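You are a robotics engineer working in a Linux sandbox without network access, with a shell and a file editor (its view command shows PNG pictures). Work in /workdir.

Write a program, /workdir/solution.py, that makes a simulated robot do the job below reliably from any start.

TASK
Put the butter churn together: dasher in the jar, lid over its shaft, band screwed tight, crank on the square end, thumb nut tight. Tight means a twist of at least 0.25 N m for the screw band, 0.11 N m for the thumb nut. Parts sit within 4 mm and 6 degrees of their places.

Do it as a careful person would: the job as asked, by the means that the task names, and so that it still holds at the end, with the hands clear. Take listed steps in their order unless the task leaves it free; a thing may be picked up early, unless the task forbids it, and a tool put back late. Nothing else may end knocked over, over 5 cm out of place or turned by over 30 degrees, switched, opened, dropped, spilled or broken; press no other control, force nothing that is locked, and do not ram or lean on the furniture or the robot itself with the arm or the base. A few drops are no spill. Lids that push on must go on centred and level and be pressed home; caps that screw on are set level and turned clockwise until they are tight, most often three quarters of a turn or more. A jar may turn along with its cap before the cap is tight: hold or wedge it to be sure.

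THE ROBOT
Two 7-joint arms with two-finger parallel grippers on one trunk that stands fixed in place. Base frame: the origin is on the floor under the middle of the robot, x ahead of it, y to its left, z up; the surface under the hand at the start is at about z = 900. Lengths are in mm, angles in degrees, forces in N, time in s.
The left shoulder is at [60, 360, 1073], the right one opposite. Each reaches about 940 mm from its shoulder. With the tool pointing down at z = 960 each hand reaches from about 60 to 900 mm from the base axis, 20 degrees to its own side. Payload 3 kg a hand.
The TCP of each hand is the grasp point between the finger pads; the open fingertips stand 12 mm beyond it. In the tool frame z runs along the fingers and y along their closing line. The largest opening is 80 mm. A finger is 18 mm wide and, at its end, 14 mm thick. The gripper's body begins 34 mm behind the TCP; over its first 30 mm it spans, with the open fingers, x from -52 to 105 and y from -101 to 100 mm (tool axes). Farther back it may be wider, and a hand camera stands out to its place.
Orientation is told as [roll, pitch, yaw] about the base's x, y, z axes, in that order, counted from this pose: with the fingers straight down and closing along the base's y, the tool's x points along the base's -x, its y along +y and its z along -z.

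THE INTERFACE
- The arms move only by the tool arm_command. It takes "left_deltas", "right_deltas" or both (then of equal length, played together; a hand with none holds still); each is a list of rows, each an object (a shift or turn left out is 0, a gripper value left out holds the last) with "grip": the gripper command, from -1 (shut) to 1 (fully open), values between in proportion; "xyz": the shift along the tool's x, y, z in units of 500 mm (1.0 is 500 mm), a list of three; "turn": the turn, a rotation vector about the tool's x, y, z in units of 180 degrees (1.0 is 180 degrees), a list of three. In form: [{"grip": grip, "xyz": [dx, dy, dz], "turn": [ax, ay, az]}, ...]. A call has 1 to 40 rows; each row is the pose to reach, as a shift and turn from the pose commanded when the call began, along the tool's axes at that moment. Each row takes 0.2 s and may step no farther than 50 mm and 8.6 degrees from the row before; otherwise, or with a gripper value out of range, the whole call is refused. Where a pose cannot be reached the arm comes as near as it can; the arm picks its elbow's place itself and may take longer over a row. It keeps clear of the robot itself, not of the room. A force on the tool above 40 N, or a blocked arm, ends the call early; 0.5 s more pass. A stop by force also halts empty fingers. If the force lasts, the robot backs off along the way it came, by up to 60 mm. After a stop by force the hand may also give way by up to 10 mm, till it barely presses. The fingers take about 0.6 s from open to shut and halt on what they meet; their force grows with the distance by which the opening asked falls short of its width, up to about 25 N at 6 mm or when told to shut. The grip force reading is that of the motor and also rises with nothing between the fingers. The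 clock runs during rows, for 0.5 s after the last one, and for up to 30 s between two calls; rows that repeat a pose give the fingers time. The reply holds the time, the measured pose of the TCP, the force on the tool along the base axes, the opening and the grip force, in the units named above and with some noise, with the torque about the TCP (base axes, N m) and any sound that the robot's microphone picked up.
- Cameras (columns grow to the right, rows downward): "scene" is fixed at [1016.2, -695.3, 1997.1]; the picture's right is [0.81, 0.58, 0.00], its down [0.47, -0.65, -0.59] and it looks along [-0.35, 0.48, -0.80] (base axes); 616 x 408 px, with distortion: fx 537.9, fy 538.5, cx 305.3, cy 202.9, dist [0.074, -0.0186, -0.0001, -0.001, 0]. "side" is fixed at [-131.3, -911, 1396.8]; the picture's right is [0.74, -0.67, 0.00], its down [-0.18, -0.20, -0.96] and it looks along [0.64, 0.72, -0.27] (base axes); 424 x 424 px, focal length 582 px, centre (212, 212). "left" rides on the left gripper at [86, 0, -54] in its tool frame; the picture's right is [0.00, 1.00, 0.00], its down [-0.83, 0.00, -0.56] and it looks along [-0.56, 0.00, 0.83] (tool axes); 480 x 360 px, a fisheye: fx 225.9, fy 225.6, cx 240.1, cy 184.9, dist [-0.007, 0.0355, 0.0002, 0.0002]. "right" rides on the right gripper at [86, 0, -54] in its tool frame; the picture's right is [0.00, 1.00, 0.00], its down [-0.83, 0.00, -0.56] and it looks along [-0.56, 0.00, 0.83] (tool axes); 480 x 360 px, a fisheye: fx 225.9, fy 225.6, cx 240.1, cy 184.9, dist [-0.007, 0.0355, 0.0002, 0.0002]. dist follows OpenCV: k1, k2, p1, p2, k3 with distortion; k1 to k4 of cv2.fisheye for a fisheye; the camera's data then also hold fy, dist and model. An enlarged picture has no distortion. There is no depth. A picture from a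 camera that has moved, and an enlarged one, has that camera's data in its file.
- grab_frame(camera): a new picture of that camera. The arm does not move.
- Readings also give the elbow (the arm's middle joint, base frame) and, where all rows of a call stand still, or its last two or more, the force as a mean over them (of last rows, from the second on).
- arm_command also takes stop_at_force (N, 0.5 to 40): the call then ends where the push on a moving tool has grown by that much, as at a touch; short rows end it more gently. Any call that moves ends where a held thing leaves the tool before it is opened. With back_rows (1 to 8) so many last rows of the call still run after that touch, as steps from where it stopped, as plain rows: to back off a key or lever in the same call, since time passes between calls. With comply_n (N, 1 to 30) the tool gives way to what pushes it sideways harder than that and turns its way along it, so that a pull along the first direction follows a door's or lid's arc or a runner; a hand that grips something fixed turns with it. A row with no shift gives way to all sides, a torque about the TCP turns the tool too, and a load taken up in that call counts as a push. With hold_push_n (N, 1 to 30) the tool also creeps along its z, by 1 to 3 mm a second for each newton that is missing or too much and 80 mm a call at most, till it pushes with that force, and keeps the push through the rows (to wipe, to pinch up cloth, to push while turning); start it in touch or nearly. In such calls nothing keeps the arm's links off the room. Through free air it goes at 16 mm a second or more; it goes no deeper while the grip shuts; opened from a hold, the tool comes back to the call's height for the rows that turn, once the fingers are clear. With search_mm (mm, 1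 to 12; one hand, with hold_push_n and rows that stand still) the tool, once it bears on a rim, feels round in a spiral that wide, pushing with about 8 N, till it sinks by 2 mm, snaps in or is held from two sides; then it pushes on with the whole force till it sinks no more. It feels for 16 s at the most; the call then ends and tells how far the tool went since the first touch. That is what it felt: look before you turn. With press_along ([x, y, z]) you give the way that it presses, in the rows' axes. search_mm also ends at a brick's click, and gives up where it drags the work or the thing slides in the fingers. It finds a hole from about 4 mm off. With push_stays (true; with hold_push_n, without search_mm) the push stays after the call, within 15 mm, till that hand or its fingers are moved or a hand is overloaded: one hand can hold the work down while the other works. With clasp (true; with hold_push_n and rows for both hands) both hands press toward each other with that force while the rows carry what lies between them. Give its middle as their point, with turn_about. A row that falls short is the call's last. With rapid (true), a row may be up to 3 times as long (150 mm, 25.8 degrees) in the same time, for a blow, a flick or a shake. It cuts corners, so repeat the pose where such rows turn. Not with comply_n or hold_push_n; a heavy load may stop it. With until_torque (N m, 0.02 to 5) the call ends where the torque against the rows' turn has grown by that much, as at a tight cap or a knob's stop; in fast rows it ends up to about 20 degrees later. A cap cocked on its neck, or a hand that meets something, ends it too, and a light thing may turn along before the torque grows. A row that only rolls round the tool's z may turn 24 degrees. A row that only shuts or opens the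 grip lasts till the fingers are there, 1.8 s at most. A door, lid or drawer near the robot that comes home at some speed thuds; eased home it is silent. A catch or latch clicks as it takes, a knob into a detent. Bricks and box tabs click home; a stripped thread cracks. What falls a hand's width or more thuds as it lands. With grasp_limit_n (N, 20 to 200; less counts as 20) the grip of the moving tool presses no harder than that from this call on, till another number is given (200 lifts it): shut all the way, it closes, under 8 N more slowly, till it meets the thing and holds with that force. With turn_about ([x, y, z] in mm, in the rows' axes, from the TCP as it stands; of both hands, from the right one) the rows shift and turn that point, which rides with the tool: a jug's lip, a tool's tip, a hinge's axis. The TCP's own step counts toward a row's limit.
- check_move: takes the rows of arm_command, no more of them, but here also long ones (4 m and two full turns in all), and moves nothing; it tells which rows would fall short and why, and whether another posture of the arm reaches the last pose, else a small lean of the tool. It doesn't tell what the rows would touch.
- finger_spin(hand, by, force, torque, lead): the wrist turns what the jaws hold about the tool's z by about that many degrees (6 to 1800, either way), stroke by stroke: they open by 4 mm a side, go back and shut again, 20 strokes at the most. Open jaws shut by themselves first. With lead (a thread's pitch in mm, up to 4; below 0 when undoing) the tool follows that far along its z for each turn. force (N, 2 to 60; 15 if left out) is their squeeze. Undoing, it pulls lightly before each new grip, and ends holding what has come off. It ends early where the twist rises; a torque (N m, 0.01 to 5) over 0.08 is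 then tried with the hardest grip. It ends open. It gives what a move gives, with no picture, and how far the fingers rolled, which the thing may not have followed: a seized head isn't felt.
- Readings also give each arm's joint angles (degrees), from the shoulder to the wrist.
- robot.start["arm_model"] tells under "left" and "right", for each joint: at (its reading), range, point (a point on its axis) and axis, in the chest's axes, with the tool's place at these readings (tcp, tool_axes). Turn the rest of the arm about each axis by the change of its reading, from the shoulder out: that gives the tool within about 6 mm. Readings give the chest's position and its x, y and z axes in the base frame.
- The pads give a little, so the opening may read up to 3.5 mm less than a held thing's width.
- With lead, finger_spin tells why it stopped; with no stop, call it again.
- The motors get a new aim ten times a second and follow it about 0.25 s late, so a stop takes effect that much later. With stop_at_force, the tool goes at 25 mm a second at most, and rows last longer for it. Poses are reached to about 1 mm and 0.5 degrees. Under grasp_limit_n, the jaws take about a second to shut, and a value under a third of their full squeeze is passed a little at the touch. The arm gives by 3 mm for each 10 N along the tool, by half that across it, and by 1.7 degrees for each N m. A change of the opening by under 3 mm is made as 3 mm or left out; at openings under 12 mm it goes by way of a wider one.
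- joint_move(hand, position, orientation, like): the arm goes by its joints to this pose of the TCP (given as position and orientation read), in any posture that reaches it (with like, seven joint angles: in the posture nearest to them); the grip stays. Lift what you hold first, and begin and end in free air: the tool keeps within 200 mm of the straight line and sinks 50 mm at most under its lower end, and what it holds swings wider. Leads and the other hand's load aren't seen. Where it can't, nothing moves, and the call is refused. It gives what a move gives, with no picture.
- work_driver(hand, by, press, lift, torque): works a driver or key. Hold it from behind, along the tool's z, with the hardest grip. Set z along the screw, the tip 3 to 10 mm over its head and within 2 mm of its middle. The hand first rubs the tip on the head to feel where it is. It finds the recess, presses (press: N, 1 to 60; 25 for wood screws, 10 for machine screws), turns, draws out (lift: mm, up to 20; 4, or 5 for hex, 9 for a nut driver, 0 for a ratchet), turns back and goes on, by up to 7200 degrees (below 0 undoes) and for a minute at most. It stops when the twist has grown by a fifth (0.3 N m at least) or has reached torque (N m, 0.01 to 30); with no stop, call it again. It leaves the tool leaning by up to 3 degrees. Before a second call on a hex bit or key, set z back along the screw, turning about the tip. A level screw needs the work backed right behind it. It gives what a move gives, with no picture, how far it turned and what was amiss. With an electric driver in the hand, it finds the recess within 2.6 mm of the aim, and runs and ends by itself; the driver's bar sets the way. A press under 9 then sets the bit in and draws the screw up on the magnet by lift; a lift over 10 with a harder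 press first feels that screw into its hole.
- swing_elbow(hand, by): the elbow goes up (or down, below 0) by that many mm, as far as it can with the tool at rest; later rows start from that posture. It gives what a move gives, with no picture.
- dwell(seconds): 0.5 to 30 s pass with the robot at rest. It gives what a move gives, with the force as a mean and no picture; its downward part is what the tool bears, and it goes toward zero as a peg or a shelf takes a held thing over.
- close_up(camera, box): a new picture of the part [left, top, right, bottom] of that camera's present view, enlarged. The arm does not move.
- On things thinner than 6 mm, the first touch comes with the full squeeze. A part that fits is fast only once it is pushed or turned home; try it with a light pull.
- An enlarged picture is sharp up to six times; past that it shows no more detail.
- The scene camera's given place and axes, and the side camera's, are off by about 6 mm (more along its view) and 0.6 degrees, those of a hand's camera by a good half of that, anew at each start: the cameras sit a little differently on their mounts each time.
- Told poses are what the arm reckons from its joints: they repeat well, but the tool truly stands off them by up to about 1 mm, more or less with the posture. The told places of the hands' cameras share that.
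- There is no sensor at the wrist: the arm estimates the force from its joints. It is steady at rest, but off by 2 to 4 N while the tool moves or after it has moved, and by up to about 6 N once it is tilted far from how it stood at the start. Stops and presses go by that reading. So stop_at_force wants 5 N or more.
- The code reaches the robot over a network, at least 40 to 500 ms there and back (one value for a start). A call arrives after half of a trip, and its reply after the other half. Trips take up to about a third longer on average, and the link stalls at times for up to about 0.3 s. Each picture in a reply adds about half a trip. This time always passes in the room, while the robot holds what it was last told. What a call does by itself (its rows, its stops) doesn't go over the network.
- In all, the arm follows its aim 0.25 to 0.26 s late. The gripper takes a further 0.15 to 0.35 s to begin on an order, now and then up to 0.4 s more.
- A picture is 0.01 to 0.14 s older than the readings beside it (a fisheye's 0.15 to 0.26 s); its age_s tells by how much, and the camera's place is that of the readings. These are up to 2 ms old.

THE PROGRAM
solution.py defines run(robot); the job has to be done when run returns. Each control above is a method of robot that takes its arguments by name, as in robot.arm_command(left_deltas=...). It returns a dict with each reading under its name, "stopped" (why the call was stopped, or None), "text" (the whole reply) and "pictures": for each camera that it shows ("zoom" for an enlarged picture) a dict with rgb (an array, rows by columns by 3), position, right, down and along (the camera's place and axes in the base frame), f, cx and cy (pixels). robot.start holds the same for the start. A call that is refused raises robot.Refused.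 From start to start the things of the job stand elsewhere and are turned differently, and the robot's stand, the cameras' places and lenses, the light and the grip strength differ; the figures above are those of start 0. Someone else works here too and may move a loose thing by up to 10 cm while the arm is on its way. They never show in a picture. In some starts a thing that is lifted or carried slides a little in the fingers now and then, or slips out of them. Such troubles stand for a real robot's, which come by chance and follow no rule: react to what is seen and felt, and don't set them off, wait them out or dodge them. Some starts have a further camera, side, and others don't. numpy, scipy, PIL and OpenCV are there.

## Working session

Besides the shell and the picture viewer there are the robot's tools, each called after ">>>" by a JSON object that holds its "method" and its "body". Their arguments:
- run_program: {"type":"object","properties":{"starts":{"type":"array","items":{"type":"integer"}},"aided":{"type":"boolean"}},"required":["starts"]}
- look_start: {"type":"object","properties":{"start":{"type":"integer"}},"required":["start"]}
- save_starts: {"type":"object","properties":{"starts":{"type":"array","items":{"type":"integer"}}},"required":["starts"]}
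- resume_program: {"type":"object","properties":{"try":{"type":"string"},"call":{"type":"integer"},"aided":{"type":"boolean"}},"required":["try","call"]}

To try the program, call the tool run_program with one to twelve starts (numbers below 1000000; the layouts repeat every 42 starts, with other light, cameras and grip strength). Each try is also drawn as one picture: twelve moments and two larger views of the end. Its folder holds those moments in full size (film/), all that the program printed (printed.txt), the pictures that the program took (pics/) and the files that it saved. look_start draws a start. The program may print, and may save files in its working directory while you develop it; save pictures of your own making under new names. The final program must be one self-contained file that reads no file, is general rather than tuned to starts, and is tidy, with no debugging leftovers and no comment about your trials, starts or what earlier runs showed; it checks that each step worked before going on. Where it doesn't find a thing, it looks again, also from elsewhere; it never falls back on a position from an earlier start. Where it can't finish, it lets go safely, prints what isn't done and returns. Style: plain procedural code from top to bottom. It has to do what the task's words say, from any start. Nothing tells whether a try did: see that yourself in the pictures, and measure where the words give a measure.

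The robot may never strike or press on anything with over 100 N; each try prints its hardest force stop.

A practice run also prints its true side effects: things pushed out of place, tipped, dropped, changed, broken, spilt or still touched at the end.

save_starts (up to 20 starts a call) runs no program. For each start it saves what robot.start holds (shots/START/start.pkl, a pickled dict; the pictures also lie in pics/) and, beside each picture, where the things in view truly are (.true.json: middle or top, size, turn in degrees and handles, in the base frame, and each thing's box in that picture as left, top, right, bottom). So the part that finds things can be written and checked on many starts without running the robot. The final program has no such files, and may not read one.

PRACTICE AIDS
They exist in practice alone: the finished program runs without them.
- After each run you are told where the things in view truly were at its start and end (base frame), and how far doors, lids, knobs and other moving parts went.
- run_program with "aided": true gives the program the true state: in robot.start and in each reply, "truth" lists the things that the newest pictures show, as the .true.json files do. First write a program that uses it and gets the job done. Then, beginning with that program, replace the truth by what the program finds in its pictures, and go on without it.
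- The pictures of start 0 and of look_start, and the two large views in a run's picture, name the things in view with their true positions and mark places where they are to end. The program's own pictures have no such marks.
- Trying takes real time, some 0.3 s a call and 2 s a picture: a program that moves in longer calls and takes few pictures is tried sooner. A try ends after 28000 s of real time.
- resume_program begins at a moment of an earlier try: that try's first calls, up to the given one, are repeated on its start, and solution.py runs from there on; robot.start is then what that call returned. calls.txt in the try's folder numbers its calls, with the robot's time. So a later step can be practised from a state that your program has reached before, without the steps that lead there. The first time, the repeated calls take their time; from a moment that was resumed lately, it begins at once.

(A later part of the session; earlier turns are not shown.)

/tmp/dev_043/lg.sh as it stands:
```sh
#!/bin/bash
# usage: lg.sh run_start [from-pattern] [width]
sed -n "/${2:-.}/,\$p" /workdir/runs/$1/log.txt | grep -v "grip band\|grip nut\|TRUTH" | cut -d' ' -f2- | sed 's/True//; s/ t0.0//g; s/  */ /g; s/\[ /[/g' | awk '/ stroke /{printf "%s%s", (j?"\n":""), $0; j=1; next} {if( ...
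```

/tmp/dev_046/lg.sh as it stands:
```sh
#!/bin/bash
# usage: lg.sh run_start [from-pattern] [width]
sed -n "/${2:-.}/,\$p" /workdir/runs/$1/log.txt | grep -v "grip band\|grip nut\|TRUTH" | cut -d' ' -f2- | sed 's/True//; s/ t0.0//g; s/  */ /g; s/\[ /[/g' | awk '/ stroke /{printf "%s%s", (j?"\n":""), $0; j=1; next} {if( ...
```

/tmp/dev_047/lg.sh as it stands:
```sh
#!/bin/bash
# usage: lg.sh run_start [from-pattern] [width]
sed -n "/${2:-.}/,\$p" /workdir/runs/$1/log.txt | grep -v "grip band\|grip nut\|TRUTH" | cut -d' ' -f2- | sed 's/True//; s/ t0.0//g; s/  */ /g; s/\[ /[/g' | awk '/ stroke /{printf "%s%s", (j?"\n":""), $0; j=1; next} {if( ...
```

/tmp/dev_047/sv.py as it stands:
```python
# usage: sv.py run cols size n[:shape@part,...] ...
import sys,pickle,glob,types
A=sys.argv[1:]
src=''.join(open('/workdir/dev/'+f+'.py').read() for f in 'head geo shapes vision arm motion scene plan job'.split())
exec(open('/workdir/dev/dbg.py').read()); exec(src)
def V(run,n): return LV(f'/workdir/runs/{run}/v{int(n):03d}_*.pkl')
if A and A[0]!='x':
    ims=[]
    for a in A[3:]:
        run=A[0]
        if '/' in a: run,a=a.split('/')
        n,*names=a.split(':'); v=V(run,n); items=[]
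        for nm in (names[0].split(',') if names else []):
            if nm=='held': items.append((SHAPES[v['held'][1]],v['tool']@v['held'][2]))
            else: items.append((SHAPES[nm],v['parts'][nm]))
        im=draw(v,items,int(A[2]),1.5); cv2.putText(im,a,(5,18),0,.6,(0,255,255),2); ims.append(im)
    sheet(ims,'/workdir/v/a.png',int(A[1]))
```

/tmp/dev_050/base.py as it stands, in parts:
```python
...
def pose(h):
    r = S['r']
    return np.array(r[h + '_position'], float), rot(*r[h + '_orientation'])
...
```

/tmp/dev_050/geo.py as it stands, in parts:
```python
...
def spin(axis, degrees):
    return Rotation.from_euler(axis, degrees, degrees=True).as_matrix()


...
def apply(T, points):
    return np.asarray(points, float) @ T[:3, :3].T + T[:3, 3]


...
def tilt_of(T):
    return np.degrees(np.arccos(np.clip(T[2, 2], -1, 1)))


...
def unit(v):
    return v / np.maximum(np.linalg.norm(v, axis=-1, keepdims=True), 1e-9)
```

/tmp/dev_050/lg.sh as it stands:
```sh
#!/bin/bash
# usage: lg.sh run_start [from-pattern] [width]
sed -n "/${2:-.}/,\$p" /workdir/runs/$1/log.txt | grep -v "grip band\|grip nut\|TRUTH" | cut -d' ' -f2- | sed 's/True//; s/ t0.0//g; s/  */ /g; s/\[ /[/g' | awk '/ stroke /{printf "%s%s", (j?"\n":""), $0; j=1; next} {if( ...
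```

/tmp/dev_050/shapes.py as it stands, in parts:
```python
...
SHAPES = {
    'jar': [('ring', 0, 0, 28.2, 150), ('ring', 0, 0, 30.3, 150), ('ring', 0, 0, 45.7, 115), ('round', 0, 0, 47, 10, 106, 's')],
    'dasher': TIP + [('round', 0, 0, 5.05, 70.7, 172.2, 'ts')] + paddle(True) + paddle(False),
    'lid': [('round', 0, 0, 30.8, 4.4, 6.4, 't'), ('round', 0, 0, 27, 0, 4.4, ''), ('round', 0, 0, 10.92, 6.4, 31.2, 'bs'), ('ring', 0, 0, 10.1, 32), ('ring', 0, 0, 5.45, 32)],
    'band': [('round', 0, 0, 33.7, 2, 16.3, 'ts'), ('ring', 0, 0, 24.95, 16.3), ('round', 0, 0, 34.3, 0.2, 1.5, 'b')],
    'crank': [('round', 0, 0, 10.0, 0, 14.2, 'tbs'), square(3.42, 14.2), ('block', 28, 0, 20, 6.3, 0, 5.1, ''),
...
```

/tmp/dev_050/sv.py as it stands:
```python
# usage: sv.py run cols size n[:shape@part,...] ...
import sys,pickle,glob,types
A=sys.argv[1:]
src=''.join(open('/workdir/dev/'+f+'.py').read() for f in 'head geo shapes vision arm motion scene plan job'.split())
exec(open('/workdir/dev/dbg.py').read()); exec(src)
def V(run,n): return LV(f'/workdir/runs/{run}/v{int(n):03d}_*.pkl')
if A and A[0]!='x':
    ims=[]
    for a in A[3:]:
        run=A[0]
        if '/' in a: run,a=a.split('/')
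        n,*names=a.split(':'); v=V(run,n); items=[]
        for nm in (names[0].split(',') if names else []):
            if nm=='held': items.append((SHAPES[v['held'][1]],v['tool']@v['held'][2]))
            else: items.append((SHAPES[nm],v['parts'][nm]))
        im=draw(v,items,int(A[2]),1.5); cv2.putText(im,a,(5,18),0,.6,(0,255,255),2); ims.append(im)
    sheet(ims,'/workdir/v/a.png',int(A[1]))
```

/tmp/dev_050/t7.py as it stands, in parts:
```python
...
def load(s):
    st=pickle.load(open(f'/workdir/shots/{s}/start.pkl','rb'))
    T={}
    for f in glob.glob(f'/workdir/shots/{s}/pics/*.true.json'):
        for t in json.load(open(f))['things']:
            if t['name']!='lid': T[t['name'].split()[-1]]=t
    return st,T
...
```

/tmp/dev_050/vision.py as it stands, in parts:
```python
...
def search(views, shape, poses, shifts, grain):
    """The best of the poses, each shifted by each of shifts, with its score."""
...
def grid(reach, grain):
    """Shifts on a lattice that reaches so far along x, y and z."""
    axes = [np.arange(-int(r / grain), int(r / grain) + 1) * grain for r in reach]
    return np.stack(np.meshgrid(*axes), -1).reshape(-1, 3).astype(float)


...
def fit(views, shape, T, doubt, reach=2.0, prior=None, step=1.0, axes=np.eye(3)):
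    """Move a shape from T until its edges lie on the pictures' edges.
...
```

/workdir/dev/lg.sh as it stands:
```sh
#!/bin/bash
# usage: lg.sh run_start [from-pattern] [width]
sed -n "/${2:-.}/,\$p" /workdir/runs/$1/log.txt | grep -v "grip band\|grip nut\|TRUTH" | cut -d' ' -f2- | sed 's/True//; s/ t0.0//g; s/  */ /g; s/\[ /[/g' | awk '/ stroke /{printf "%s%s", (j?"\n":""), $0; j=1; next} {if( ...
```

View /workdir/runs/051_start58/film.png

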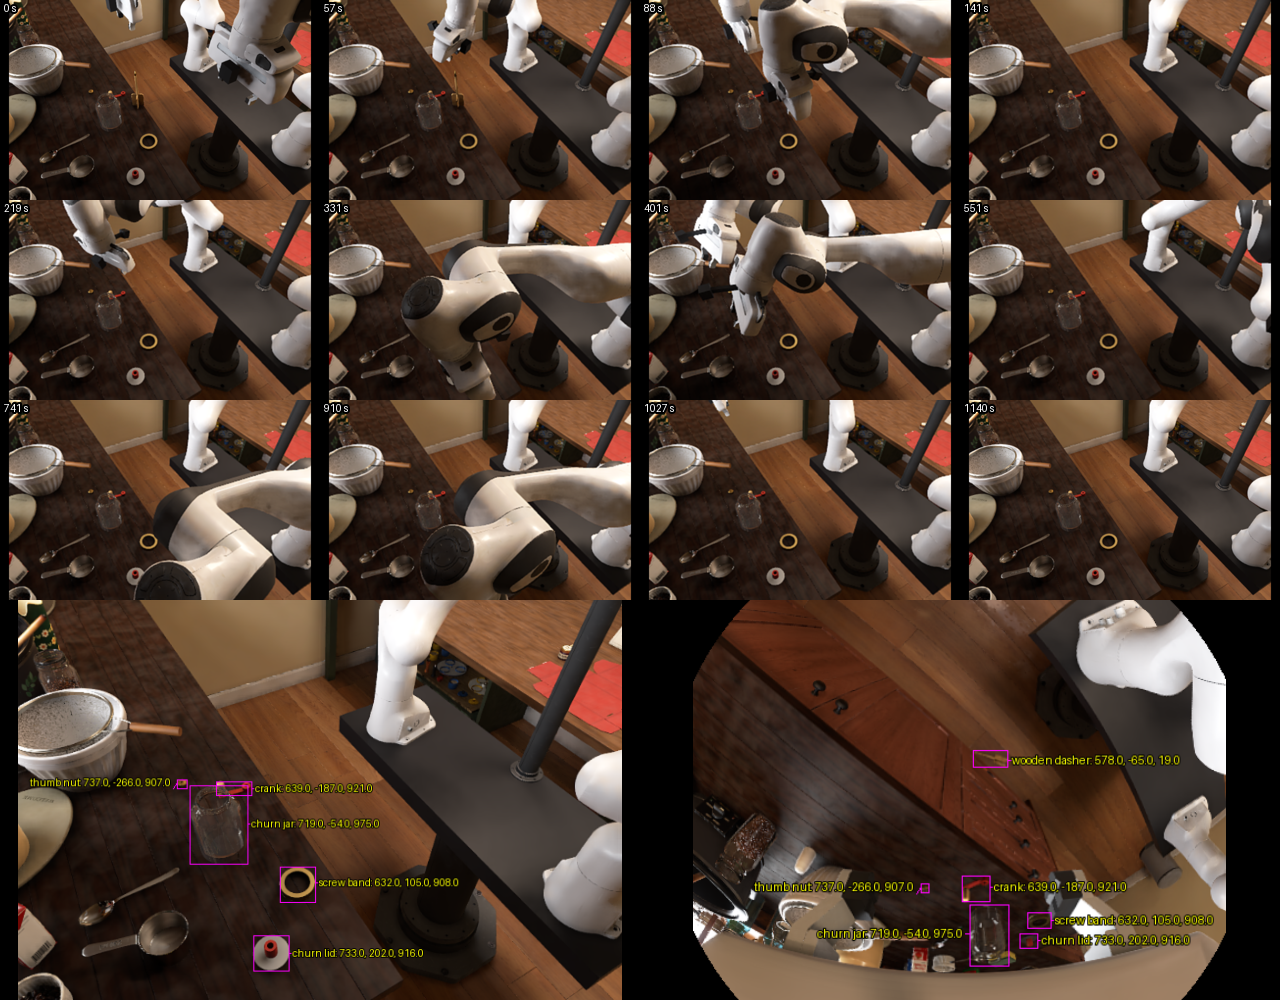

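```bash
cd /workdir/runs; for d in 04[3-9]_* 051_*; do if grep -q "left the tool\|slipped out" $d/log.txt 2>/dev/null; then echo "== $d"; python3 - $d <<'E'
import sys,re
L=open(sys.argv[1]+'/log.txt').read().split('\n')
plan=None
for i,l in enumerate(L):
    if ' PLAN ' in l: plan=l
    if 'SETBACK' in l and ('left the tool' in l or 'slipped' in l):
        name=plan.split('PLAN ')[1].split()[0]
        t=next((m for m in L[i:] if 'TRUTH' in m),'')
        m=re.search(name+r'\[[^\]]*\]\S*',t)
        print('  ',re.sub(r'\s+',' ',plan.split('PLAN ')[1])[:95],'|',re.search(r'row \d+|slipped',l).group(0),'+%d calls'%(int(l.split()[1][1:])-int(plan.split()[1][1:])),'|',m and m.group(0))
E
fi; done; echo; /workdir/dev/lg.sh 051_start52 "" 200 | sed -n 60,75p
```

```text
== 043_start1
   lid left 2 [ 689. 125. 931. -120. -15.] [ 686. -36. 1081. -159. -15.] [30. 29.] | row 6 +8 calls | lid[699, 101, 916]y-18t0
== 043_start3
   nut right 2 [732. 44. 917. 220. -15.] [ 510. 205. 1115. 226. -15.] [30. 25.] | row 7 +9 calls | nut[703, -35, 907]y72t0
== 046_start14
   lid left 0 [520. 208. 931. 80. -0.] [ 593. 46. 1076. 81. -0.] [30. 31.] | row 4 +9 calls | lid[518, 210, 916]y4t0
== 046_start20
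   nut right 1 [ 527. -126. 916. 110. -0.] [ 542. 10. 1115. 129. 0.] [29. 48.] | row 4 +9 calls | nut[509, -141, 910]y126t90
== 046_start8
   lid left 0 [590. 169. 931. 80. -0.] [ 649. 2. 1075. 77. -0.] [30. 28.] | row 4 +9 calls | lid[593, 168, 916]y-102t0
   crank right 8 [ 715. -290. 917. 149. -50.] [ 655. -2. 1096. 151. -50.] [29. 42.] | row 4 +9 calls | crank[708, -289, 921]y-38t0
== 046_start9
   dasher left 0 [ 645. 199. 1069. 50. -0.] [ 555. 68. 1076. 50. -0.] [30. 30.] | row 4 +9 calls | dasher[644, 200, 999]y54t0
   dasher left 0 [ 645. 200. 1069. 30. -0.] [ 555. 68. 1076. 30. -0.] [30. 44.] | row 4 +9 calls | dasher[646, 198, 999]y56t0
== 047_start23
   lid right relay 119 [673. -88. 917. 70. 30.] [ 625. -133. 933. 160. -60.] [16. 40.] | row 9 +10 calls | lid[279, -57, 16]y55t180
   lid right relay 119 [673. -88. 917. 70. 30.] [ 625. -133. 933. 160. -60.] [16. 40.] | slipped +14 calls | lid[279, -57, 16]y55t180
== 048_start28
   dasher right 1 [ 574. 3. 1069. 70. -0.] [ 664. -98. 1076. 130. -0.] [30. 29.] | row 4 +9 calls | dasher[190, -166, 20]y-61t90
== 049_start43
   nut right 2 [ 705. -318. 917. 0. 15.] [ 697. -44. 1116. -40. 15.] [30. 26.] | row 3 +9 calls | nut[706, -318, 907]y-161t0
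== 049_start45
   lid right 2 [ 667. -126. 931. 210. -0.] [ 509. 198. 1076. 208. -0.] [30. 24.] | row 4 +9 calls | lid[668, -140, 916]y54t0
== 051_start55
   crank left 3 [ 656. 201. 917. -125. 15.] [ 679. 9. 1096. -69. 15.] [30. 31.] | row 4 +10 calls | crank[724, 316, 909]y-163t90
   crank left relay 140 [699. 303. 917. 107. -15.] [633. 188. 931. 107. -60.] [30. 17.] | row 6 +12 calls | crank[667, 182, 909]y-147t90
   crank left relay 83 [655. 160. 917. -57. -30.] [634. 188. 934. -57. 40.] [15. 13.] | slipped +13 calls | crank[681, 185, 909]y-141t90
== 051_start58
   dasher right 2 [ 581. -91. 1069. 120. -15.] [ 718. -55. 1076. 185. -15.] [30. 29.] | row 4 +9 calls | dasher[578, -65, 19]y29t100

c158 v61 stroke 120 [3.86 -1.22 -1.38 -119.98] [-1.2 -0.1 -0.1] -0.06 rel 143 jar -178 67.70 [-1.6 -1.4 -0.3] o-0.01 d-0.05 | (587.6 55.2 1038.4 y1.2) 0.84
c161 v62 pointer (588.3 55.4 908.9 y-102.8) {-0.7 -0.6 1.6 y92 t0}
c166 v62 press [-0.2 -0.47 -7.79] [-1.1 -2.5 28.5]
c169 v62 stroke 12 [0.86 0.59 0.86 -10.47] [-1.8 -0.1 3. ] 0.89 rel 140 jar 175 67.90 [-0.5 -0.1 29.8] o-0.02 d0.91
c174 v62 stroke 12 [0.96 0.29 0.26 -11.12] [-1.6 -2.7 1.2] 0.51 rel 139 jar 167 68.20 [1.5 0.6 30.5] o0.12 d0.39 | (590.4 59.9 1038.9 y1.2) 0.38
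c178 v63 SETBACK the band is not where it was 
c215 v79 survey crank 576,-296 0.71 nut 679,-33 0.64 jar 593,62 0.47
c215 v79 CHECKPOINT recover_band
c215 v79 PLAN turn band left -50 130.00 120 -90 82 190
c219 v80 follow band (591.4 63.7 1037.6 y1.2) 0.84
c221 v81 follow band (591.2 63.1 1038.0 y1.2) 0.84
c223 v82 follow band (591.0 63.2 1038.3 y1.2) 0.85
c223 v82 pointer (592.1 62.3 908.8 y-103.1) {1.1 -2.7 1.5 y92 t1}
c226 v82 stroke 120 [3.99 -1.09 -0.05 -120.01] [-1. 1. 0.6] 0.16 rel 140 jar 45 68.00 [-0.6 -0.7 1.6] o0.12 d0.04 | (590.3 63.4 1038.2 y1.2) 0.86
c229 v83 pointer (589.2 62.5 909.1 y-133.6) {-1.8 -0.5 1.9 y-178 t1}
c232 v83 stroke 120 [3.15 -2.07 -1.36 -119.85] [-3.6 1.6 -3.2] 0.11 rel 140 jar -73 68.20 [-2.1 0.1 0.8] o0.14 d-0.03 | (589.2 62.4 1038.0 y1.2) 0.83
```

```bash
cd /workdir/runs; for d in 048_start28 051_start58 046_start9; do echo == $d; grep -E "^c(3[0-9]|40) " $d/joints.txt | cut -c1-90; done; cd /workdir/dev; python3 - <<'E'
import pickle,sys
sys.path.insert(0,'/workdir')
import numpy as np
for r in ('048_start28','051_start58','046_start9'):
    import glob
    S=pickle.load(open(sorted(glob.glob('/workdir/runs/%s/state_survey*.pkl'%r))[0],'rb'))
    c=S['counter']; P=S['parts']['dasher']; j=int((P[1,3]+640)/4)
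    print(r,'edge x',320+4*np.argmax(c[:,j]),'dasher',P[:3,3].round())
E
```

```text
== 048_start28
c30 right [379.6, -499.7, 1230.1, 45.2, -0.0, -0.2] [-36.0, -38.2, 8.7, 130.4, 5.3, 87.3, 
c31 right [574.1, 3.0, 1178.5, 69.8, 0.1, -0.1] [-11.3, 19.9, 56.3, 86.1, -16.6, 82.7, -24
c32 right [573.8, 3.1, 1178.6, 69.9, 0.1, -0.1] [-11.3, 19.9, 56.3, 86.1, -16.5, 82.7, -24
c34 right [573.4, 3.1, 1108.0, 69.8, 0.1, 0.0] [-12.0, 20.3, 54.8, 95.9, -17.3, 72.7, -23.
c36 right [573.5, 3.3, 1068.9, 69.8, 0.1, 0.0] [-11.4, 21.9, 53.5, 99.8, -18.8, 67.7, -22.
c38 right [573.6, 3.2, 1069.1, 70.3, 0.1, 0.0] [-11.5, 21.9, 53.6, 99.8, -18.8, 67.8, -23.
c39 right [574.2, 2.1, 1178.7, 70.2, 0.2, -0.1] [-11.6, 19.7, 56.5, 86.3, -16.5, 82.6, -24
c40 right [574.2, 2.1, 1178.7, 70.3, 0.1, 0.0] [-11.6, 19.8, 56.4, 86.2, -16.5, 82.7, -25.
== 051_start58
c30 right [379.9, -500.1, 1230.2, 45.2, 0.1, -0.1] [-27.5, -37.6, 2.7, 130.4, 1.7, 87.0, -
c31 right [581.0, -91.6, 1178.5, 119.8, -15.0, 0.2] [-1.2, 5.3, 34.9, 97.7, -18.3, 79.7, -
c32 right [580.9, -91.7, 1178.7, 119.8, -15.0, 0.2] [-1.2, 5.3, 34.9, 97.7, -18.3, 79.7, -
c34 right [579.7, -91.5, 1107.2, 119.8, -15.0, 0.2] [-1.0, 6.5, 34.2, 106.7, -19.8, 70.2, 
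c36 right [579.7, -91.6, 1069.2, 120.2, -15.0, 0.2] [-0.8, 8.2, 33.8, 110.4, -21.6, 65.3, 
c38 right [579.8, -91.6, 1069.4, 120.2, -15.0, 0.2] [-0.8, 8.2, 33.8, 110.4, -21.6, 65.3, 
c39 right [579.6, -91.7, 1178.7, 120.3, -15.0, 0.2] [-0.3, 4.9, 33.9, 98.2, -18.0, 79.4, -
c40 right [579.6, -91.6, 1178.5, 120.2, -15.0, 0.2] [-0.3, 4.9, 33.9, 98.2, -18.0, 79.4, -
== 046_start9
c30 right [380.5, -499.4, 1229.6, 44.9, -0.3, 0.1] [-23.8, -37.2, 0.3, 130.2, -0.1, 87.2, 
c31 left [645.6, 198.4, 1178.8, 50.0, -0.2, 0.0] [-41.3, 17.1, 65.5, 91.7, -15.5, 81.4, 75
c32 left [645.4, 198.4, 1178.9, 50.0, -0.2, 0.0] [-41.3, 17.0, 65.5, 91.8, -15.4, 81.4, 75
c34 left [645.4, 199.6, 1107.6, 50.0, -0.2, 0.0] [-42.1, 18.5, 64.6, 101.1, -17.4, 71.6, 7
c36 left [644.8, 200.5, 1069.1, 50.0, -0.2, 0.0] [-40.9, 20.0, 62.6, 105.1, -19.0, 66.7, 7
c38 left [644.8, 200.5, 1069.2, 50.0, -0.2, 0.0] [-40.9, 20.0, 62.5, 105.1, -19.0, 66.7, 7
c39 left [644.6, 200.5, 1179.1, 50.0, -0.2, -0.1] [-41.7, 16.4, 65.3, 92.1, -14.9, 81.1, 7
c40 left [644.7, 200.4, 1179.1, 50.0, -0.2, 0.0] [-41.5, 16.6, 65.2, 92.0, -15.0, 81.3, 75
048_start28 edge x 508 dasher [574.   3. 901.]
051_start58 edge x 564 dasher [581. -92. 901.]
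046_start9 edge x 460 dasher [645. 199. 901.]
```

```bash
cd /workdir/runs; python3 - <<'E'
import glob,re,numpy as np
for f in sorted(glob.glob('04[3-9]_*/log.txt')+glob.glob('051_*/log.txt')):
    for l in open(f):
        m=re.search(r'held (\w+) \[(.*?)\] \[(.*?)\] (\S+) (\S+) (\{.*?\}) (\{.*?\})',l)
        if m:
            a,b=float(m[4]),float(m[5])
            if b>1.06*a:
                s=np.array(m[3].split(),float)
                if abs(s[4])>1.5 or m[1]=='band' or 't0' not in m[7]: print(f.split('/')[0],m[1],s,a,b,m[7])
E
cd /workdir/dev; head -12 t4[0-4].py t47.py t48.py | cut -c1-200
```

```text
044_start12 band [ 3.9  0.2 -8.3 -0.2 -9.8  0. ] 0.2 0.81 {-0.5 0.4 -1.0 y-171 t2}
044_start12 band [-0.9  0.1 -0.8 -0.1  3.5 -0. ] 0.69 0.75 {0.1 0.4 -2.2 y-169 t14}
044_start12 nut [-0.5 -0.1  0.5  0.1 -2.6  0. ] 0.77 0.83 {-1.3 1.3 0.9 y44 t0}
044_start18 nut [-0.   0.  -0.   0.3  4.7 -0. ] 0.67 0.79 {0.5 0.5 0.4 y-50 t4}
044_start25 nut [-0.4 -0.   0.6 -0.  -3.2  0. ] 0.8 0.87 {-0.7 -0.1 1.2 y-75 t0}
044_start3 band [ 1.4  0.1 -2.5  0.  -8.2 -0. ] 0.6 0.84 {-0.3 -0.2 -1.8 y56 t1}
044_start3 crank [ 0.6  0.  -0.1 -0.2 -2.2  2.4] 0.61 0.94 {-0.0 -0.0 -0.2 y0 t2}
046_start13 nut [-0.9  0.   0.9 -0.  -0.  -0. ] 0.67 0.76 {0.5 0.2 1.2 y69 t1}
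046_start15 crank [-0.3  0.1 -0.9  0.1  0.1 -3.2] 0.45 0.5 {-1.9 0.2 -0.1 y2 t1}
046_start20 crank [ 2.5  0.  -1.3  0.3 -0.7 -3.5] 0.55 0.65 {0.9 -0.6 1.2 y0 t3}
046_start8 lid [-1.2  0.  -0.7 -0.1 -2.1 -0. ] 0.63 0.71 {0.1 1.0 -0.1 y109 t0}
046_start8 band [-1.   0.1  0.2  0.2  3.5  0. ] 0.72 0.81 {-1.4 0.9 -0.5 y178 t4}
046_start8 crank [ 0.5  0.1 -0.3 -0.  -2.6 -4.7] 0.34 0.87 {-1.5 1.4 0.7 y1 t3}
047_start23 dasher [-2.8 -0.5 -0.8 -0.2  3.7  0.1] 0.53 0.77 {-0.3 -0.8 1.5 y179 t3}
048_start12 band [ 0.8 -0.1 -8.5 -0.  -6.4  0.1] 0.23 0.82 {-0.3 -0.4 -0.9 y-180 t1}
048_start12 band [-0.4 -0.   0.2 -0.   3.7 -0. ] 0.85 0.93 {-0.5 0.1 -1.4 y179 t6}
048_start20 band [  1.8   0.   -2.7  -0.2 -10.2   0. ] 0.54 0.85 {-1.0 -0.9 -1.1 y-26 t3}
048_start20 band [-0.9 -0.1  0.3  0.1  8.1  0. ] 0.79 0.88 {-0.8 -0.6 -0.2 y-25 t7}
048_start27 crank [ 1.4  0.   0.1  0.  -2.6 -0.1] 0.64 0.72 {-0.2 -0.0 2.1 y0 t1}
048_start29 nut [-1.  -0.1  0.6  0.1 -2.9 -0. ] 0.8 0.85 {-1.8 -0.1 0.8 y-142 t0}
049_start42 nut [ 0.4 -0.   0.2 -0.  -1.8  0. ] 0.69 0.75 {-0.4 0.3 0.7 y138 t0}
049_start43 crank [ 1.4  0.  -0.9  0.2 -3.4 -2.3] 0.52 0.68 {-0.4 -0.8 -1.2 y0 t2}
049_start43 nut [ 0.4 -0.   0.2  0.  -2.1 -0. ] 0.67 0.73 {-0.4 0.4 0.6 y161 t0}
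049_start45 band [ 1.6 -0.  -1.6  0.  -8.   0. ] 0.86 0.95 {-0.8 0.1 -1.3 y45 t4}
049_start45 crank [ 0.6  0.  -0.1 -0.1 -2.3  3.5] 0.52 0.92 {0.5 0.3 -0.2 y-0 t2}
049_start45 crank [ 3.  -0.  -1.8  0.  -2.6  3.2] 0.33 0.53 {1.2 -3.5 -1.8 y-2 t3}
049_start54 crank [ 0.5  0.   0.1 -0.  -2.2 -3.4] 0.52 0.88 {0.1 -0.5 -0.1 y0 t2}
049_start67 band [ 0.6 -0.  -0.2 -0.  -5.8  0. ] 0.82 0.92 {0.2 -0.2 -1.6 y-26 t0}
049_start67 nut [ 1.  -0.  -0.2 -0.  -1.8  0. ] 0.74 0.84 {-0.5 0.1 0.8 y-79 t0}
051_start50 band [ 0.7  0.   0.6 -0.1 -6.5  0. ] 0.8 0.89 {-0.8 -0.3 -2.0 y-175 t0}
051_start53 nut [ 0.5  0.   0.3 -0.  -2.5  0. ] 0.64 0.71 {-0.1 -0.7 -0.0 y-146 t0}
051_start59 band [ 0.3 -0.  -3.2 -0.1 -1.5 -0. ] 0.43 0.85 {-0.0 0.8 -0.5 y179 t0}
051_start59 band [  2.   -0.1  -6.    0.1 -11.1  -0.1] 0.34 0.74 {-0.5 1.3 -2.5 y180 t3}
==> t40.py <==
import sys; sys.argv=['x','x']
exec(open('sv.py').read())
import json
for run,ns in [('044_start5',(59,60,78,79,31,32)),('044_start18',(86,87))]:
  zs=sorted(glob.glob(f'/workdir/runs/{run}/pics/*_zoom.png')); vs=sorted(glob.glob(f'/workdir/runs/{run}/v*_z.pkl'))
  for n in ns:
    k=[i for i,f in enumerate(vs) if f'v{n:03d}' in f][0]
    v=V(run,n); j=json.load(open(zs[k][:-3]+'json'))
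    print(n, zs[k][-12:], np.array(j['position'])-v['T'][:3,3], np.array(j['along'])-v['T'][:3,2], j['age_s'], v['tool'][:3,3])

==> t41.py <==
import sys; sys.argv=['x','x']
exec(open('sv.py').read())
STATE.update(pickle.load(open('/workdir/runs/044_start12/state_nut.pkl','rb')))
print({k:(v[:3,3].round(1),round(yaw_of(v))) for k,v in STATE['parts'].items()}, len(STATE['clutter']), STATE['postures'])
p=plan_turning('nut'); print(p)
v=V('044_start12',183)
STATE['parts']=v['parts']
print({k:(v[:3,3].round(1),round(yaw_of(v))) for k,v in STATE['parts'].items()})
print(plan_turning('nut'))
for h in HANDS:
    print(h,[ (a['lean'],a['yaw'],a['span']) for l in (0,10,18,26) for a in plan_arcs('nut',h,l)], [(a['azimuth'],a['lean']) for a in plan_holds('nut',h)])
STATE.update(pickle.load(open('/workdir/runs/044_start12/state_nut.pkl','rb')))

==> t42.py <==
import sys; sys.argv=['x','x']
exec(open('sv.py').read())
STATE.update(pickle.load(open('/workdir/runs/044_start12/state_nut.pkl','rb')))
old=STATE['clutter']
views=[V('044_start12',n) for n in range(152,168)]
STATE['parts']=V('044_start12',183)['parts']
map_counter(views); new=clutter_around(STATE['parts'])
ims=[]
for c in (old,new):
    im=np.zeros((800,1280,3),np.uint8)
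    for p in c[np.argsort(c[:,2])]:
        h=(p[2]-900)/230

==> t43.py <==
import sys; sys.argv=['x']
exec(open('/workdir/dev/t23.py').read())
setup(12); STATE['clutter']=np.array([[2000,0,900.]])
J=STATE['parts']['jar']
for x in (740,770,800):
  for y in (-150,-75,0,40,120,250):
    STATE['parts']={'jar':pose([x,y,901])}; STATE['fitted']=[]; out=[]
    for n in SEATS:
        g,e,z=SEATS[n]; STATE['parts'][n]=raised(STATE['parts'][g],z); STATE['fitted'].append(n)
        if n in('band','nut'):
            p=plan_turning(n); out.append(p and (p[0]['hand'][0],p[0]['lean'],int(p[0]['span']),round(p[0]['cost']),round(p[1]['cost'])))
    print(x,y,out,flush=True)

==> t44.py <==
import sys; sys.argv=['x']
exec(open('/workdir/dev/t23.py').read())
setup(18); st=pickle.load(open('/workdir/shots/19/start.pkl','rb'))
STATE.update(arms=st['arm_model'],chest=pose(st['chest position'],np.array(st['chest axes']).T))
q=np.array([[-110.0, -62.3, 109.5, 83.1, 29.1, 74.6, 92.3]])
R,p,j,_=links('right',q); print(p,j.round())
q0=follow('right',np.array(EASY_POSTURE),np.array([[PARKED['right']]*6]))[0][0,-1]
print(follow('right',q0,np.array([[PARKED['right'],[709.1, -154.2, 1164.8, -88.9, 30.1, -0.1],[709.7, -154.3, 962.5, -88.8, 30.1, -0.1],[711,-255,915,-89,30,0]]])))
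print(links('right',q)[3][0].round(2))

==> t47.py <==
import sys; sys.argv=['x','x']
exec(open('/workdir/dev/sv.py').read())
def note(*a): pass
STATE.update(pickle.load(open('/workdir/runs/048_start12/state_run_errand_band.pkl','rb')))
for lean in (-42,-50):
  for hl in (82,-82):
    print(lean,hl,[(l,round(hands_apart('band',lean,hl,[l]))) for l in range(120,245,10)])
for hand,yaws in (('left',range(-180,-300,-10)),('left',range(140,50,-10)),('right',range(200,290,10)),('right',range(-140,-60,10))):
    grips=np.array([np.r_[stroke_pose('band', y, -45)[:3, 3], y, -45, 0] for y in yaws])
    over=grips[:1]+[0,0,70,0,0,0]; high=lifted(hand,over,1166)
    q,e=follow(hand,STATE['postures'][hand],np.concatenate([PARKED[hand][None],high,over,grips])[None])
    for y,a,b in zip(yaws,q[0,2:],e[0,2:]): print(hand,y,a.round(),round(b))

==> t48.py <==
import sys; sys.argv=['x','x']
exec(open('/workdir/dev/sv.py').read())
def note(*a): pass
def SV(run,first=3,n=16):
    return [LV(f) for f in sorted(glob.glob(f'/workdir/runs/{run}/v*_survey.pkl'))[first:first+n]]
if __name__=='__main__':
    STATE['floor']=901.0
    views=SV('049_start47',0)
    map_counter(views)
    likely = likely_places(views, 'crank') * (ndimage.distance_transform_edt(STATE['counter']) > 3)
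    peaks = np.argsort(-(likely * (likely == ndimage.maximum_filter(likely, 9))).ravel())[:8]
    for k in peaks: print(cell_points(0).reshape(-1,3)[k], likely.ravel()[k].round(3))
```

```bash
cd /workdir/dev; cat sv.py; cd ../runs; grep -H "held band" 051_start5[09]/log.txt 049_start67/log.txt 049_start45/log.txt 048_start20/log.txt| cut -c1-230 | sed 's/  */ /g'
```

```text
# usage: sv.py run cols size n[:shape@part,...] ...
import sys,pickle,glob,types
A=sys.argv[1:]
src=''.join(open('/workdir/dev/'+f+'.py').read() for f in 'head geo shapes vision arm motion scene plan job'.split())
exec(open('/workdir/dev/dbg.py').read()); exec(src)
def V(run,n): return LV(f'/workdir/runs/{run}/v{int(n):03d}_*.pkl')
if A and A[0]!='x':
    ims=[]
    for a in A[3:]:
        run=A[0]
        if '/' in a: run,a=a.split('/')
        n,*names=a.split(':'); v=V(run,n); items=[]
        for nm in (names[0].split(',') if names else []):
            if nm=='held': items.append((SHAPES[v['held'][1]],v['tool']@v['held'][2]))
            else: items.append((SHAPES[nm],v['parts'][nm]))
        im=draw(v,items,int(A[2]),1.5); cv2.putText(im,a,(5,18),0,.6,(0,255,255),2); ims.append(im)
    sheet(ims,'/workdir/v/a.png',int(A[1]))
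051_start50/log.txt:214 c112 v47 held band [-0.2 0. 0.2 -0. -0.3 0. ] [ 0.7 0. 0.6 -0.1 -6.5 0. ] 0.80 0.89 {-0.7 -0.2 -2.4 y-175 t0} {-0.8 -0.3 -2.0 y-175 t0}
051_start50/log.txt:219 c117 v50 held band [-0.1 -0.1 0.2 0. 0.4 -0. ] [-0.3 -0. 0.3 -0. -2.1 0. ] 0.86 0.78 {-0.3 -0.4 -1.2 y-173 t6} {0.3 -0.2 -1.1 y-173 t6}
051_start50/log.txt:221 c120 v52 held band [-0.5 0. -0. -0. -0.3 0. ] [-0.2 0. 0.1 -0.1 -2.1 0. ] 0.87 0.83 {-0.7 -0.1 -1.6 y-173 t5} {-0.6 -0.1 -1.4 y-173 t5}
051_start59/log.txt:221 c98 v44 held band [ 0.1 -0.1 -0.2 0. -0.1 -0. ] [ 0.3 -0. -3.2 -0.1 -1.5 -0. ] 0.43 0.85 {0.1 0.8 2.5 y179 t0} {-0.0 0.8 -0.5 y179 t0}
051_start59/log.txt:229 c103 v47 held band [-0. -0. 0.2 -0. 0.3 -0. ] [-0.3 -0. 0.6 -0.1 1.4 0. ] 0.92 0.91 {-0.1 0.4 -0.4 y179 t1} {-0.0 0.3 -0.1 y179 t1}
051_start59/log.txt:233 c106 v49 held band [ 0.3 0. -0.1 -0. 0.3 -0. ] [ 2. -0.1 -6. 0.1 -11.1 -0.1] 0.34 0.74 {-0.6 1.2 3.6 y180 t3} {-0.5 1.3 -2.5 y180 t3}
051_start59/log.txt:382 c171 v73 held band [-0.2 0. -0.1 0. 0.3 0. ] [ 0.1 0. -1.1 -0.1 -5. -0. ] 0.83 0.78 {-0.5 0.1 -1.0 y178 t3} {-0.1 0.2 -2.2 y178 t3}
051_start59/log.txt:390 c176 v76 held band [-0.1 -0. -0.1 -0. 0.4 0. ] [-0.5 0. 0.1 0.1 3. 0. ] 0.86 0.88 {-0.5 0.3 0.2 y178 t3} {-0.4 0.3 0.3 y178 t3}
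051_start59/log.txt:394 c179 v78 held band [-0.1 -0. -0.1 0.1 0.6 -0. ] [ 0.6 0. -0.8 -0.1 -7.5 -0. ] 0.87 0.75 {-0.5 0.6 -1.0 y178 t2} {-0.1 0.6 -1.7 y178 t2}
049_start67/log.txt:151 c95 v44 held band [-0.1 -0. 0. -0. 0. 0. ] [ 0.6 -0. -0.2 -0. -5.8 0. ] 0.82 0.92 {0.0 -0.4 -1.3 y-26 t0} {0.2 -0.2 -1.6 y-26 t0}
049_start67/log.txt:156 c100 v47 held band [-0. 0. -0. -0. 0.1 -0. ] [-0.1 -0. -0.1 -0. 0.8 -0. ] 0.88 0.91 {-0.1 0.3 -1.6 y-26 t6} {-0.1 0.3 -1.6 y-26 t6}
049_start67/log.txt:158 c103 v49 held band [-0. -0. 0.1 0. 0.2 0. ] [ 0.1 -0. 0.1 0. -0.4 0. ] 0.92 0.88 {-0.7 -0.4 -1.3 y-25 t6} {-0.7 -0.4 -1.2 y-25 t6}
049_start45/log.txt:274 c149 v66 held band [-0.1 0. 0. -0. -0. -0. ] [ 0.2 0.1 -0.4 0. -4.6 0. ] 0.89 0.92 {-0.4 0.2 -1.0 y48 t0} {-0.1 -0.0 -1.5 y48 t0}
049_start45/log.txt:279 c154 v69 held band [ 0.5 -0. -0.8 -0. 0.2 0. ] [ 1.6 -0. -1.6 0. -8. 0. ] 0.86 0.95 {-0.8 0.1 -0.5 y45 t4} {-0.8 0.1 -1.3 y45 t4}
049_start45/log.txt:282 c157 v71 held band [-0. -0. 0. 0. 0.1 0. ] [-0.1 -0. -0. -0. 0.5 0. ] 0.92 0.92 {-0.4 0.3 -1.0 y45 t4} {-0.4 0.3 -1.0 y45 t4}
048_start20/log.txt:157 c95 v44 held band [ 0.3 -0.4 -0.7 0.1 0.6 -0. ] [ 1.8 0. -2.7 -0.2 -10.2 0. ] 0.54 0.85 {-1.0 -0.4 1.1 y-25 t3} {-1.0 -0.9 -1.1 y-26 t3}
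048_start20/log.txt:161 c100 v47 held band [-0.1 -0.1 0. -0. 0.2 -0. ] [-0.9 -0.1 0.3 0.1 8.1 0. ] 0.79 0.88 {-0.5 -0.6 -0.4 y-25 t7} {-0.8 -0.6 -0.2 y-25 t7}
048_start20/log.txt:163 c103 v49 held band [-0. 0. 0.1 -0. 0.2 0. ] [ 0.4 0. -0.3 -0.1 -4.5 0. ] 0.83 0.85 {-0.3 -0.3 -0.1 y-25 t1} {-0.1 -0.3 -0.5 y-25 t1}
```

```bash
cd /workdir/dev; python3 sv.py 051_start50 3 520 47 47:held 50:held 051_start59/49 051_start59/49:held 049_start67/44:held
```

```text
(no output)
```

View /workdir/v/a.png

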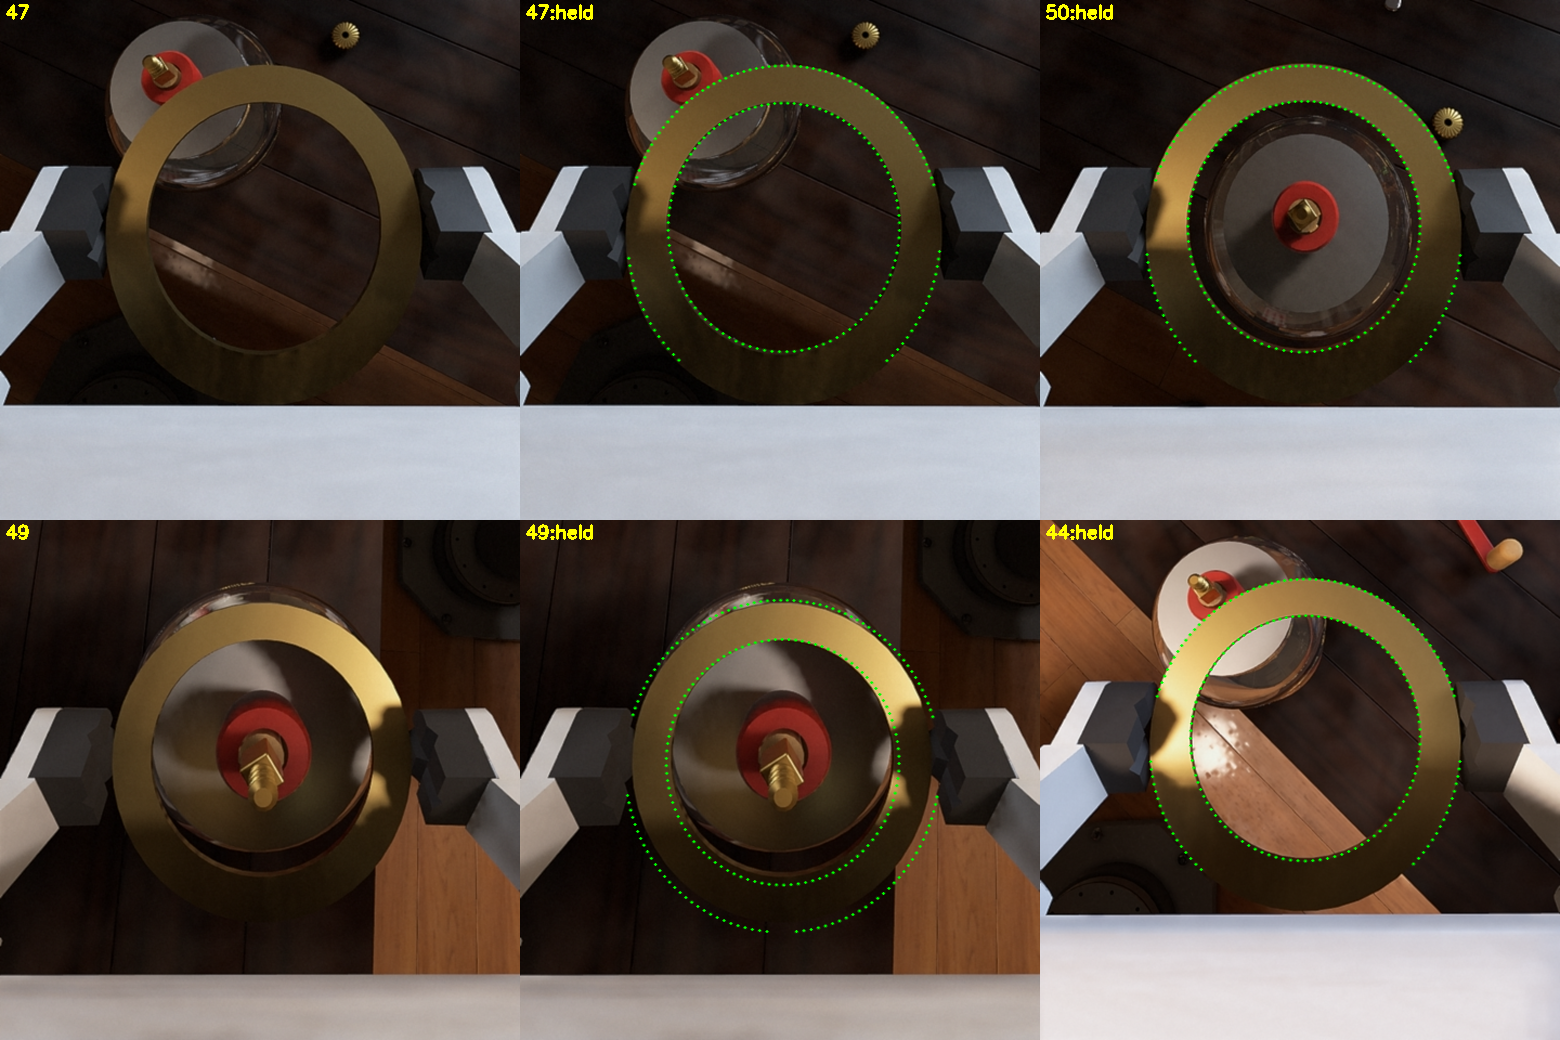

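```bash
cd /workdir/dev; cat dbg.py | head -20; cat > t50.py <<'E'
import sys; sys.argv=['x','x']
exec(open('/workdir/dev/sv.py').read())
import re
def trial(v,lim,sig):
    hand,name,G=v['held']; shape,T=SHAPES[name],v['tool']; views=[v]; twist=False
    up = (T @ G)[:3, 2]
    axes = np.c_[unit(np.cross(T[:3, 1], up)), T[:3, 1], up]
    still = fit(views, shape, T @ G, np.array([0.3, 0.2, 0.3, 0.3, 0.6, 1.5 * twist]), 1.0 + twist, axes=axes)
    swings = [T @ pose([0, 0, 3], spin('y', a)) @ pose([0, 0, -3]) @ G for a in range(-30, 31, 2) if abs(a) < lim]
    slid = search(views, shape, swings, (grid([1 + 2 * twist, 0, 7], 1) - [0, 0, 6]) @ axes.T, 1)[0]
    slid = fit(views, shape, slid, np.array([0.7, 0.2, 2, 0.5, sig, 4 * twist]), axes=axes)
    P,s=slid if slid[1] > 1.06 * still[1] else still
    t=v['truth']['band']; d=apply(P,[0,0,8])-t['centre']
    return tilt_of(P)-t['tilt'],d,s,slid[1] > 1.06 * still[1]
R=[]
for f in sorted(glob.glob('/workdir/runs/04[4-9]_*/log.txt')+glob.glob('/workdir/runs/051_*/log.txt')):
    run=f.split('/')[-2]
    for l in open(f):
        m=re.search(r' v(\d+) held band',l)
        if m:
            v=V(run,m[1])
            if 'band' not in v['truth'] or tilt_of(v['tool']@v['held'][2])>2.5: continue
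            r=[trial(v,*a) for a in ((31,2),(3,2),(3,0.7),(1,0.7))]
            R.append([[x[0],*x[1],x[2]] for x in r])
            if any(x[3] for x in r): print(run,m[1],'true',v['truth']['band']['tilt'],' | '.join('%5.1f %s %.2f'%(x[0],x[1].round(1),x[2]) for x in r),flush=True)
R=np.array(R); print(len(R)); print(np.sqrt((R**2).mean(0)).round(2)); print(abs(R).max(0).round(1))
E
timeout 560 python3 t50.py
```

```text
import sys,pickle,glob,json,os
exec(''.join(open('/workdir/dev/'+f+'.py').read() for f in ['head','geo','shapes','vision']))
def draw(view,items,size=560,step=1.0):
    im=view['rgb'][:,:,::-1].copy(); s=size/max(im.shape[:2]); im=cv2.resize(im,None,fx=s,fy=s,interpolation=cv2.INTER_CUBIC)
    for shape,T in items:
        p,n,k=visible_edges(view,shape,T,step)
        if not len(p): continue
        for u in project(view,apply(T,p)):
            cv2.circle(im,tuple(np.round(((u+.5)*s-.5)*16).astype(int)),14,(0,255,0),-1,cv2.LINE_AA,4)
    c=np.zeros((size,size,3),np.uint8); c[:im.shape[0],:im.shape[1]]=im[:size,:size]
    return c
def sheet(ims,name,n=3):
    ims=list(ims); n=min(n,len(ims))
    while len(ims)%n: ims.append(np.zeros_like(ims[0]))
    cv2.imwrite(name,np.vstack([np.hstack(ims[i:i+n]) for i in range(0,len(ims),n)]))
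def groups(view,shape,T,win=0.8):
    p,n,k=visible_edges(view,shape,T,0.7); sc=pixels_per_mm(view,apply(T,p.mean(0)))
    o,c=nearest_edges(view,project(view,apply(T,p)),n,win*sc)
    return ' '.join(f"{g:.1f}:{np.median(o[(k==g)&(c>.3)])/sc:+.2f}({(c[k==g]>.3).mean():.1f})" for g in np.unique(k) if ((k==g)&(c>.3)).sum()>2)
np.set_printoptions(suppress=True,precision=2,linewidth=170)
044_start12 62 true 2   7.9 [-0.5  0.4 -1. ] 0.81 |  -1.0 [-0.6  0.5 -1.2] 0.88 |  -0.1 [-0.6  0.5 -1.3] 0.89 |  -1.9 [-0.5  0.5 -1.3] 0.84
044_start12 65 true 14 -10.4 [ 0.1  0.4 -2.2] 0.75 | -13.7 [-0.   0.4 -1.6] 0.69 | -13.7 [-0.   0.4 -1.6] 0.69 | -13.7 [-0.   0.4 -1.6] 0.69
044_start3 94 true 1   7.2 [-0.3 -0.2 -1.8] 0.84 |   0.2 [-0.5 -0.3 -1.5] 0.87 |   0.8 [-0.5 -0.3 -1.6] 0.87 |  -0.8 [-0.5 -0.3 -1.4] 0.86
046_start8 86 true 4  -0.5 [-1.4  0.9 -0.5] 0.81 |  -1.0 [-1.5  0.9 -0.6] 0.80 |  -1.6 [-1.5  0.9 -0.8] 0.80 |  -3.6 [-1.6  1.  -0.9] 0.72
048_start12 44 true 1   5.4 [-0.3 -0.4 -0.9] 0.82 |  -0.0 [-0.3 -0.4 -0.4] 0.86 |  -0.6 [-0.4 -0.4 -0.2] 0.85 |  -0.6 [-0.4 -0.4 -0.2] 0.85
048_start12 49 true 6  -2.4 [-0.5  0.1 -1.4] 0.93 |  -3.7 [-0.5  0.1 -1.5] 0.91 |  -4.0 [-0.5  0.1 -1.5] 0.91 |  -5.7 [-0.4  0.1 -1.5] 0.85
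048_start20 44 true 3   6.9 [-1.  -0.9 -1.1] 0.85 |  -0.9 [-1.2 -0.8 -0.8] 0.85 |  -1.2 [-1.2 -0.8 -0.7] 0.85 |  -2.6 [-0.9 -0.9 -1.6] 0.82
048_start20 47 true 7   0.9 [-0.8 -0.6 -0.2] 0.88 |  -7.0 [-0.5 -0.6 -0.4] 0.79 |  -7.0 [-0.5 -0.6 -0.4] 0.79 |  -7.0 [-0.5 -0.6 -0.4] 0.79
049_start45 69 true 4   4.0 [-0.8  0.1 -1.3] 0.95 |   0.7 [-0.8  0.1 -1.5] 0.95 |  -3.7 [-0.8  0.1 -0.5] 0.86 |  -3.7 [-0.8  0.1 -0.5] 0.86
049_start67 44 true 0   5.8 [ 0.2 -0.2 -1.6] 0.92 |   0.1 [ 0.1 -0.3 -1.4] 0.95 |   0.1 [ 0.2 -0.3 -1.8] 0.93 |   0.1 [ 0.2 -0.3 -1.8] 0.93
051_start50 47 true 0   6.2 [-0.8 -0.3 -2. ] 0.89 |   1.0 [-1.  -0.3 -1.3] 0.88 |   0.2 [-0.7 -0.2 -2.4] 0.80 |   0.2 [-1.  -0.4 -1.3] 0.88
051_start59 44 true 0   1.5 [-0.   0.8 -0.5] 0.85 |   0.5 [-0.   0.7 -0.1] 0.82 |   0.4 [-0.   0.7 -0. ] 0.82 |   0.4 [-0.   0.7 -0. ] 0.82
051_start59 49 true 3   8.1 [-0.5  1.3 -2.5] 0.74 |  -1.2 [-0.5  1.3 -1. ] 0.88 |  -1.1 [-0.5  1.3 -1. ] 0.88 |  -2.4 [-0.5  1.3 -0.7] 0.88
051_start59 73 true 3  -2.6 [-0.5  0.1 -1. ] 0.83 |  -0.7 [-0.4  0.1 -1.1] 0.89 |  -2.6 [-0.5  0.1 -1. ] 0.83 |  -2.6 [-0.5  0.1 -1. ] 0.83
156
[[2.45 0.65 0.6  0.94 0.88]
 [2.15 0.65 0.6  0.9  0.88]
 [2.18 0.65 0.6  0.92 0.88]
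 [2.24 0.65 0.6  0.9  0.87]]
[[10.7  1.8  2.   2.5  1. ]
 [13.7  1.8  2.   2.5  1. ]
 [13.7  1.8  2.   2.5  1. ]
 [13.7  1.8  2.   2.5  1. ]]
```

```bash
cd /workdir/dev; cat t23.py; ls t2[4-7].py t3[0-7].py | xargs grep -l plan_errand; ls ../shots | wc -l
```

```text
__name__='x'; exec(open('/workdir/dev/t20.py').read()); exec(open('/workdir/dev/arm.py').read()); exec(open('/workdir/dev/plan.py').read())
def setup(s):
    st=pickle.load(open(f'/workdir/shots/{s}/start.pkl','rb'))
    STATE.update(arms=st['arm_model'],chest=pose(st['chest position'],np.array(st['chest axes']).T),margin=10,failed=[])
    STATE['cameras']={h:pose([86,0,-54]) for h in HANDS}
    STATE['postures']={h:follow(h,np.array(EASY_POSTURE),np.array([[PARKED[h]]*6]))[0][0,-1] for h in HANDS}
    T,V=data(s); f=f'/tmp/map{s}.pkl'
    if not os.path.exists(f): map_counter(V); pickle.dump((STATE['taken'],STATE['counter']),open(f,'wb'))
    STATE['taken'],STATE['counter']=pickle.load(open(f,'rb'))
    STATE['parts']={n:foot(n,T) for n in SHAPES}
    STATE['clutter']=clutter_around(STATE['parts'])
def show(name,p,t): print(f"  {'RELAY ' if p.get('relay') else ''}{name:6s} {p['hand']:5s} {'knob' if p['grip'][0] else ''} cost {p['cost']:.1f} pick {p['hold'][:5].round()} via {(p['start']-p['hold'])[:3].round()} to {p['seat'][[0,1,3]].round()}",np.round(p['dbg']),'%.0fs'%(time.time()-t))
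if len(sys.argv)>1 and sys.argv[1]=='go':
  for s in [int(a) for a in sys.argv[2:]] or S:
    setup(s); J=STATE['parts']['jar']; print('start',s,J[:2,3],[int(np.linalg.norm(J[:2,3]-shoulder(h)[:2])) for h in HANDS],len(STATE['clutter']))
    for name in SEATS:
        for k in range(3):
            t=time.time(); p=plan_errand(name)
            if not p: print('  ',name,'NONE',STATE['parts'][name][:2,3]); g,e,z=SEATS[name]; STATE['parts'][name]=raised(STATE['parts'][g],z); break
            show(name,p,t); STATE['parts'][name]=p['goal']
            if not p.get('relay'): break
30
```

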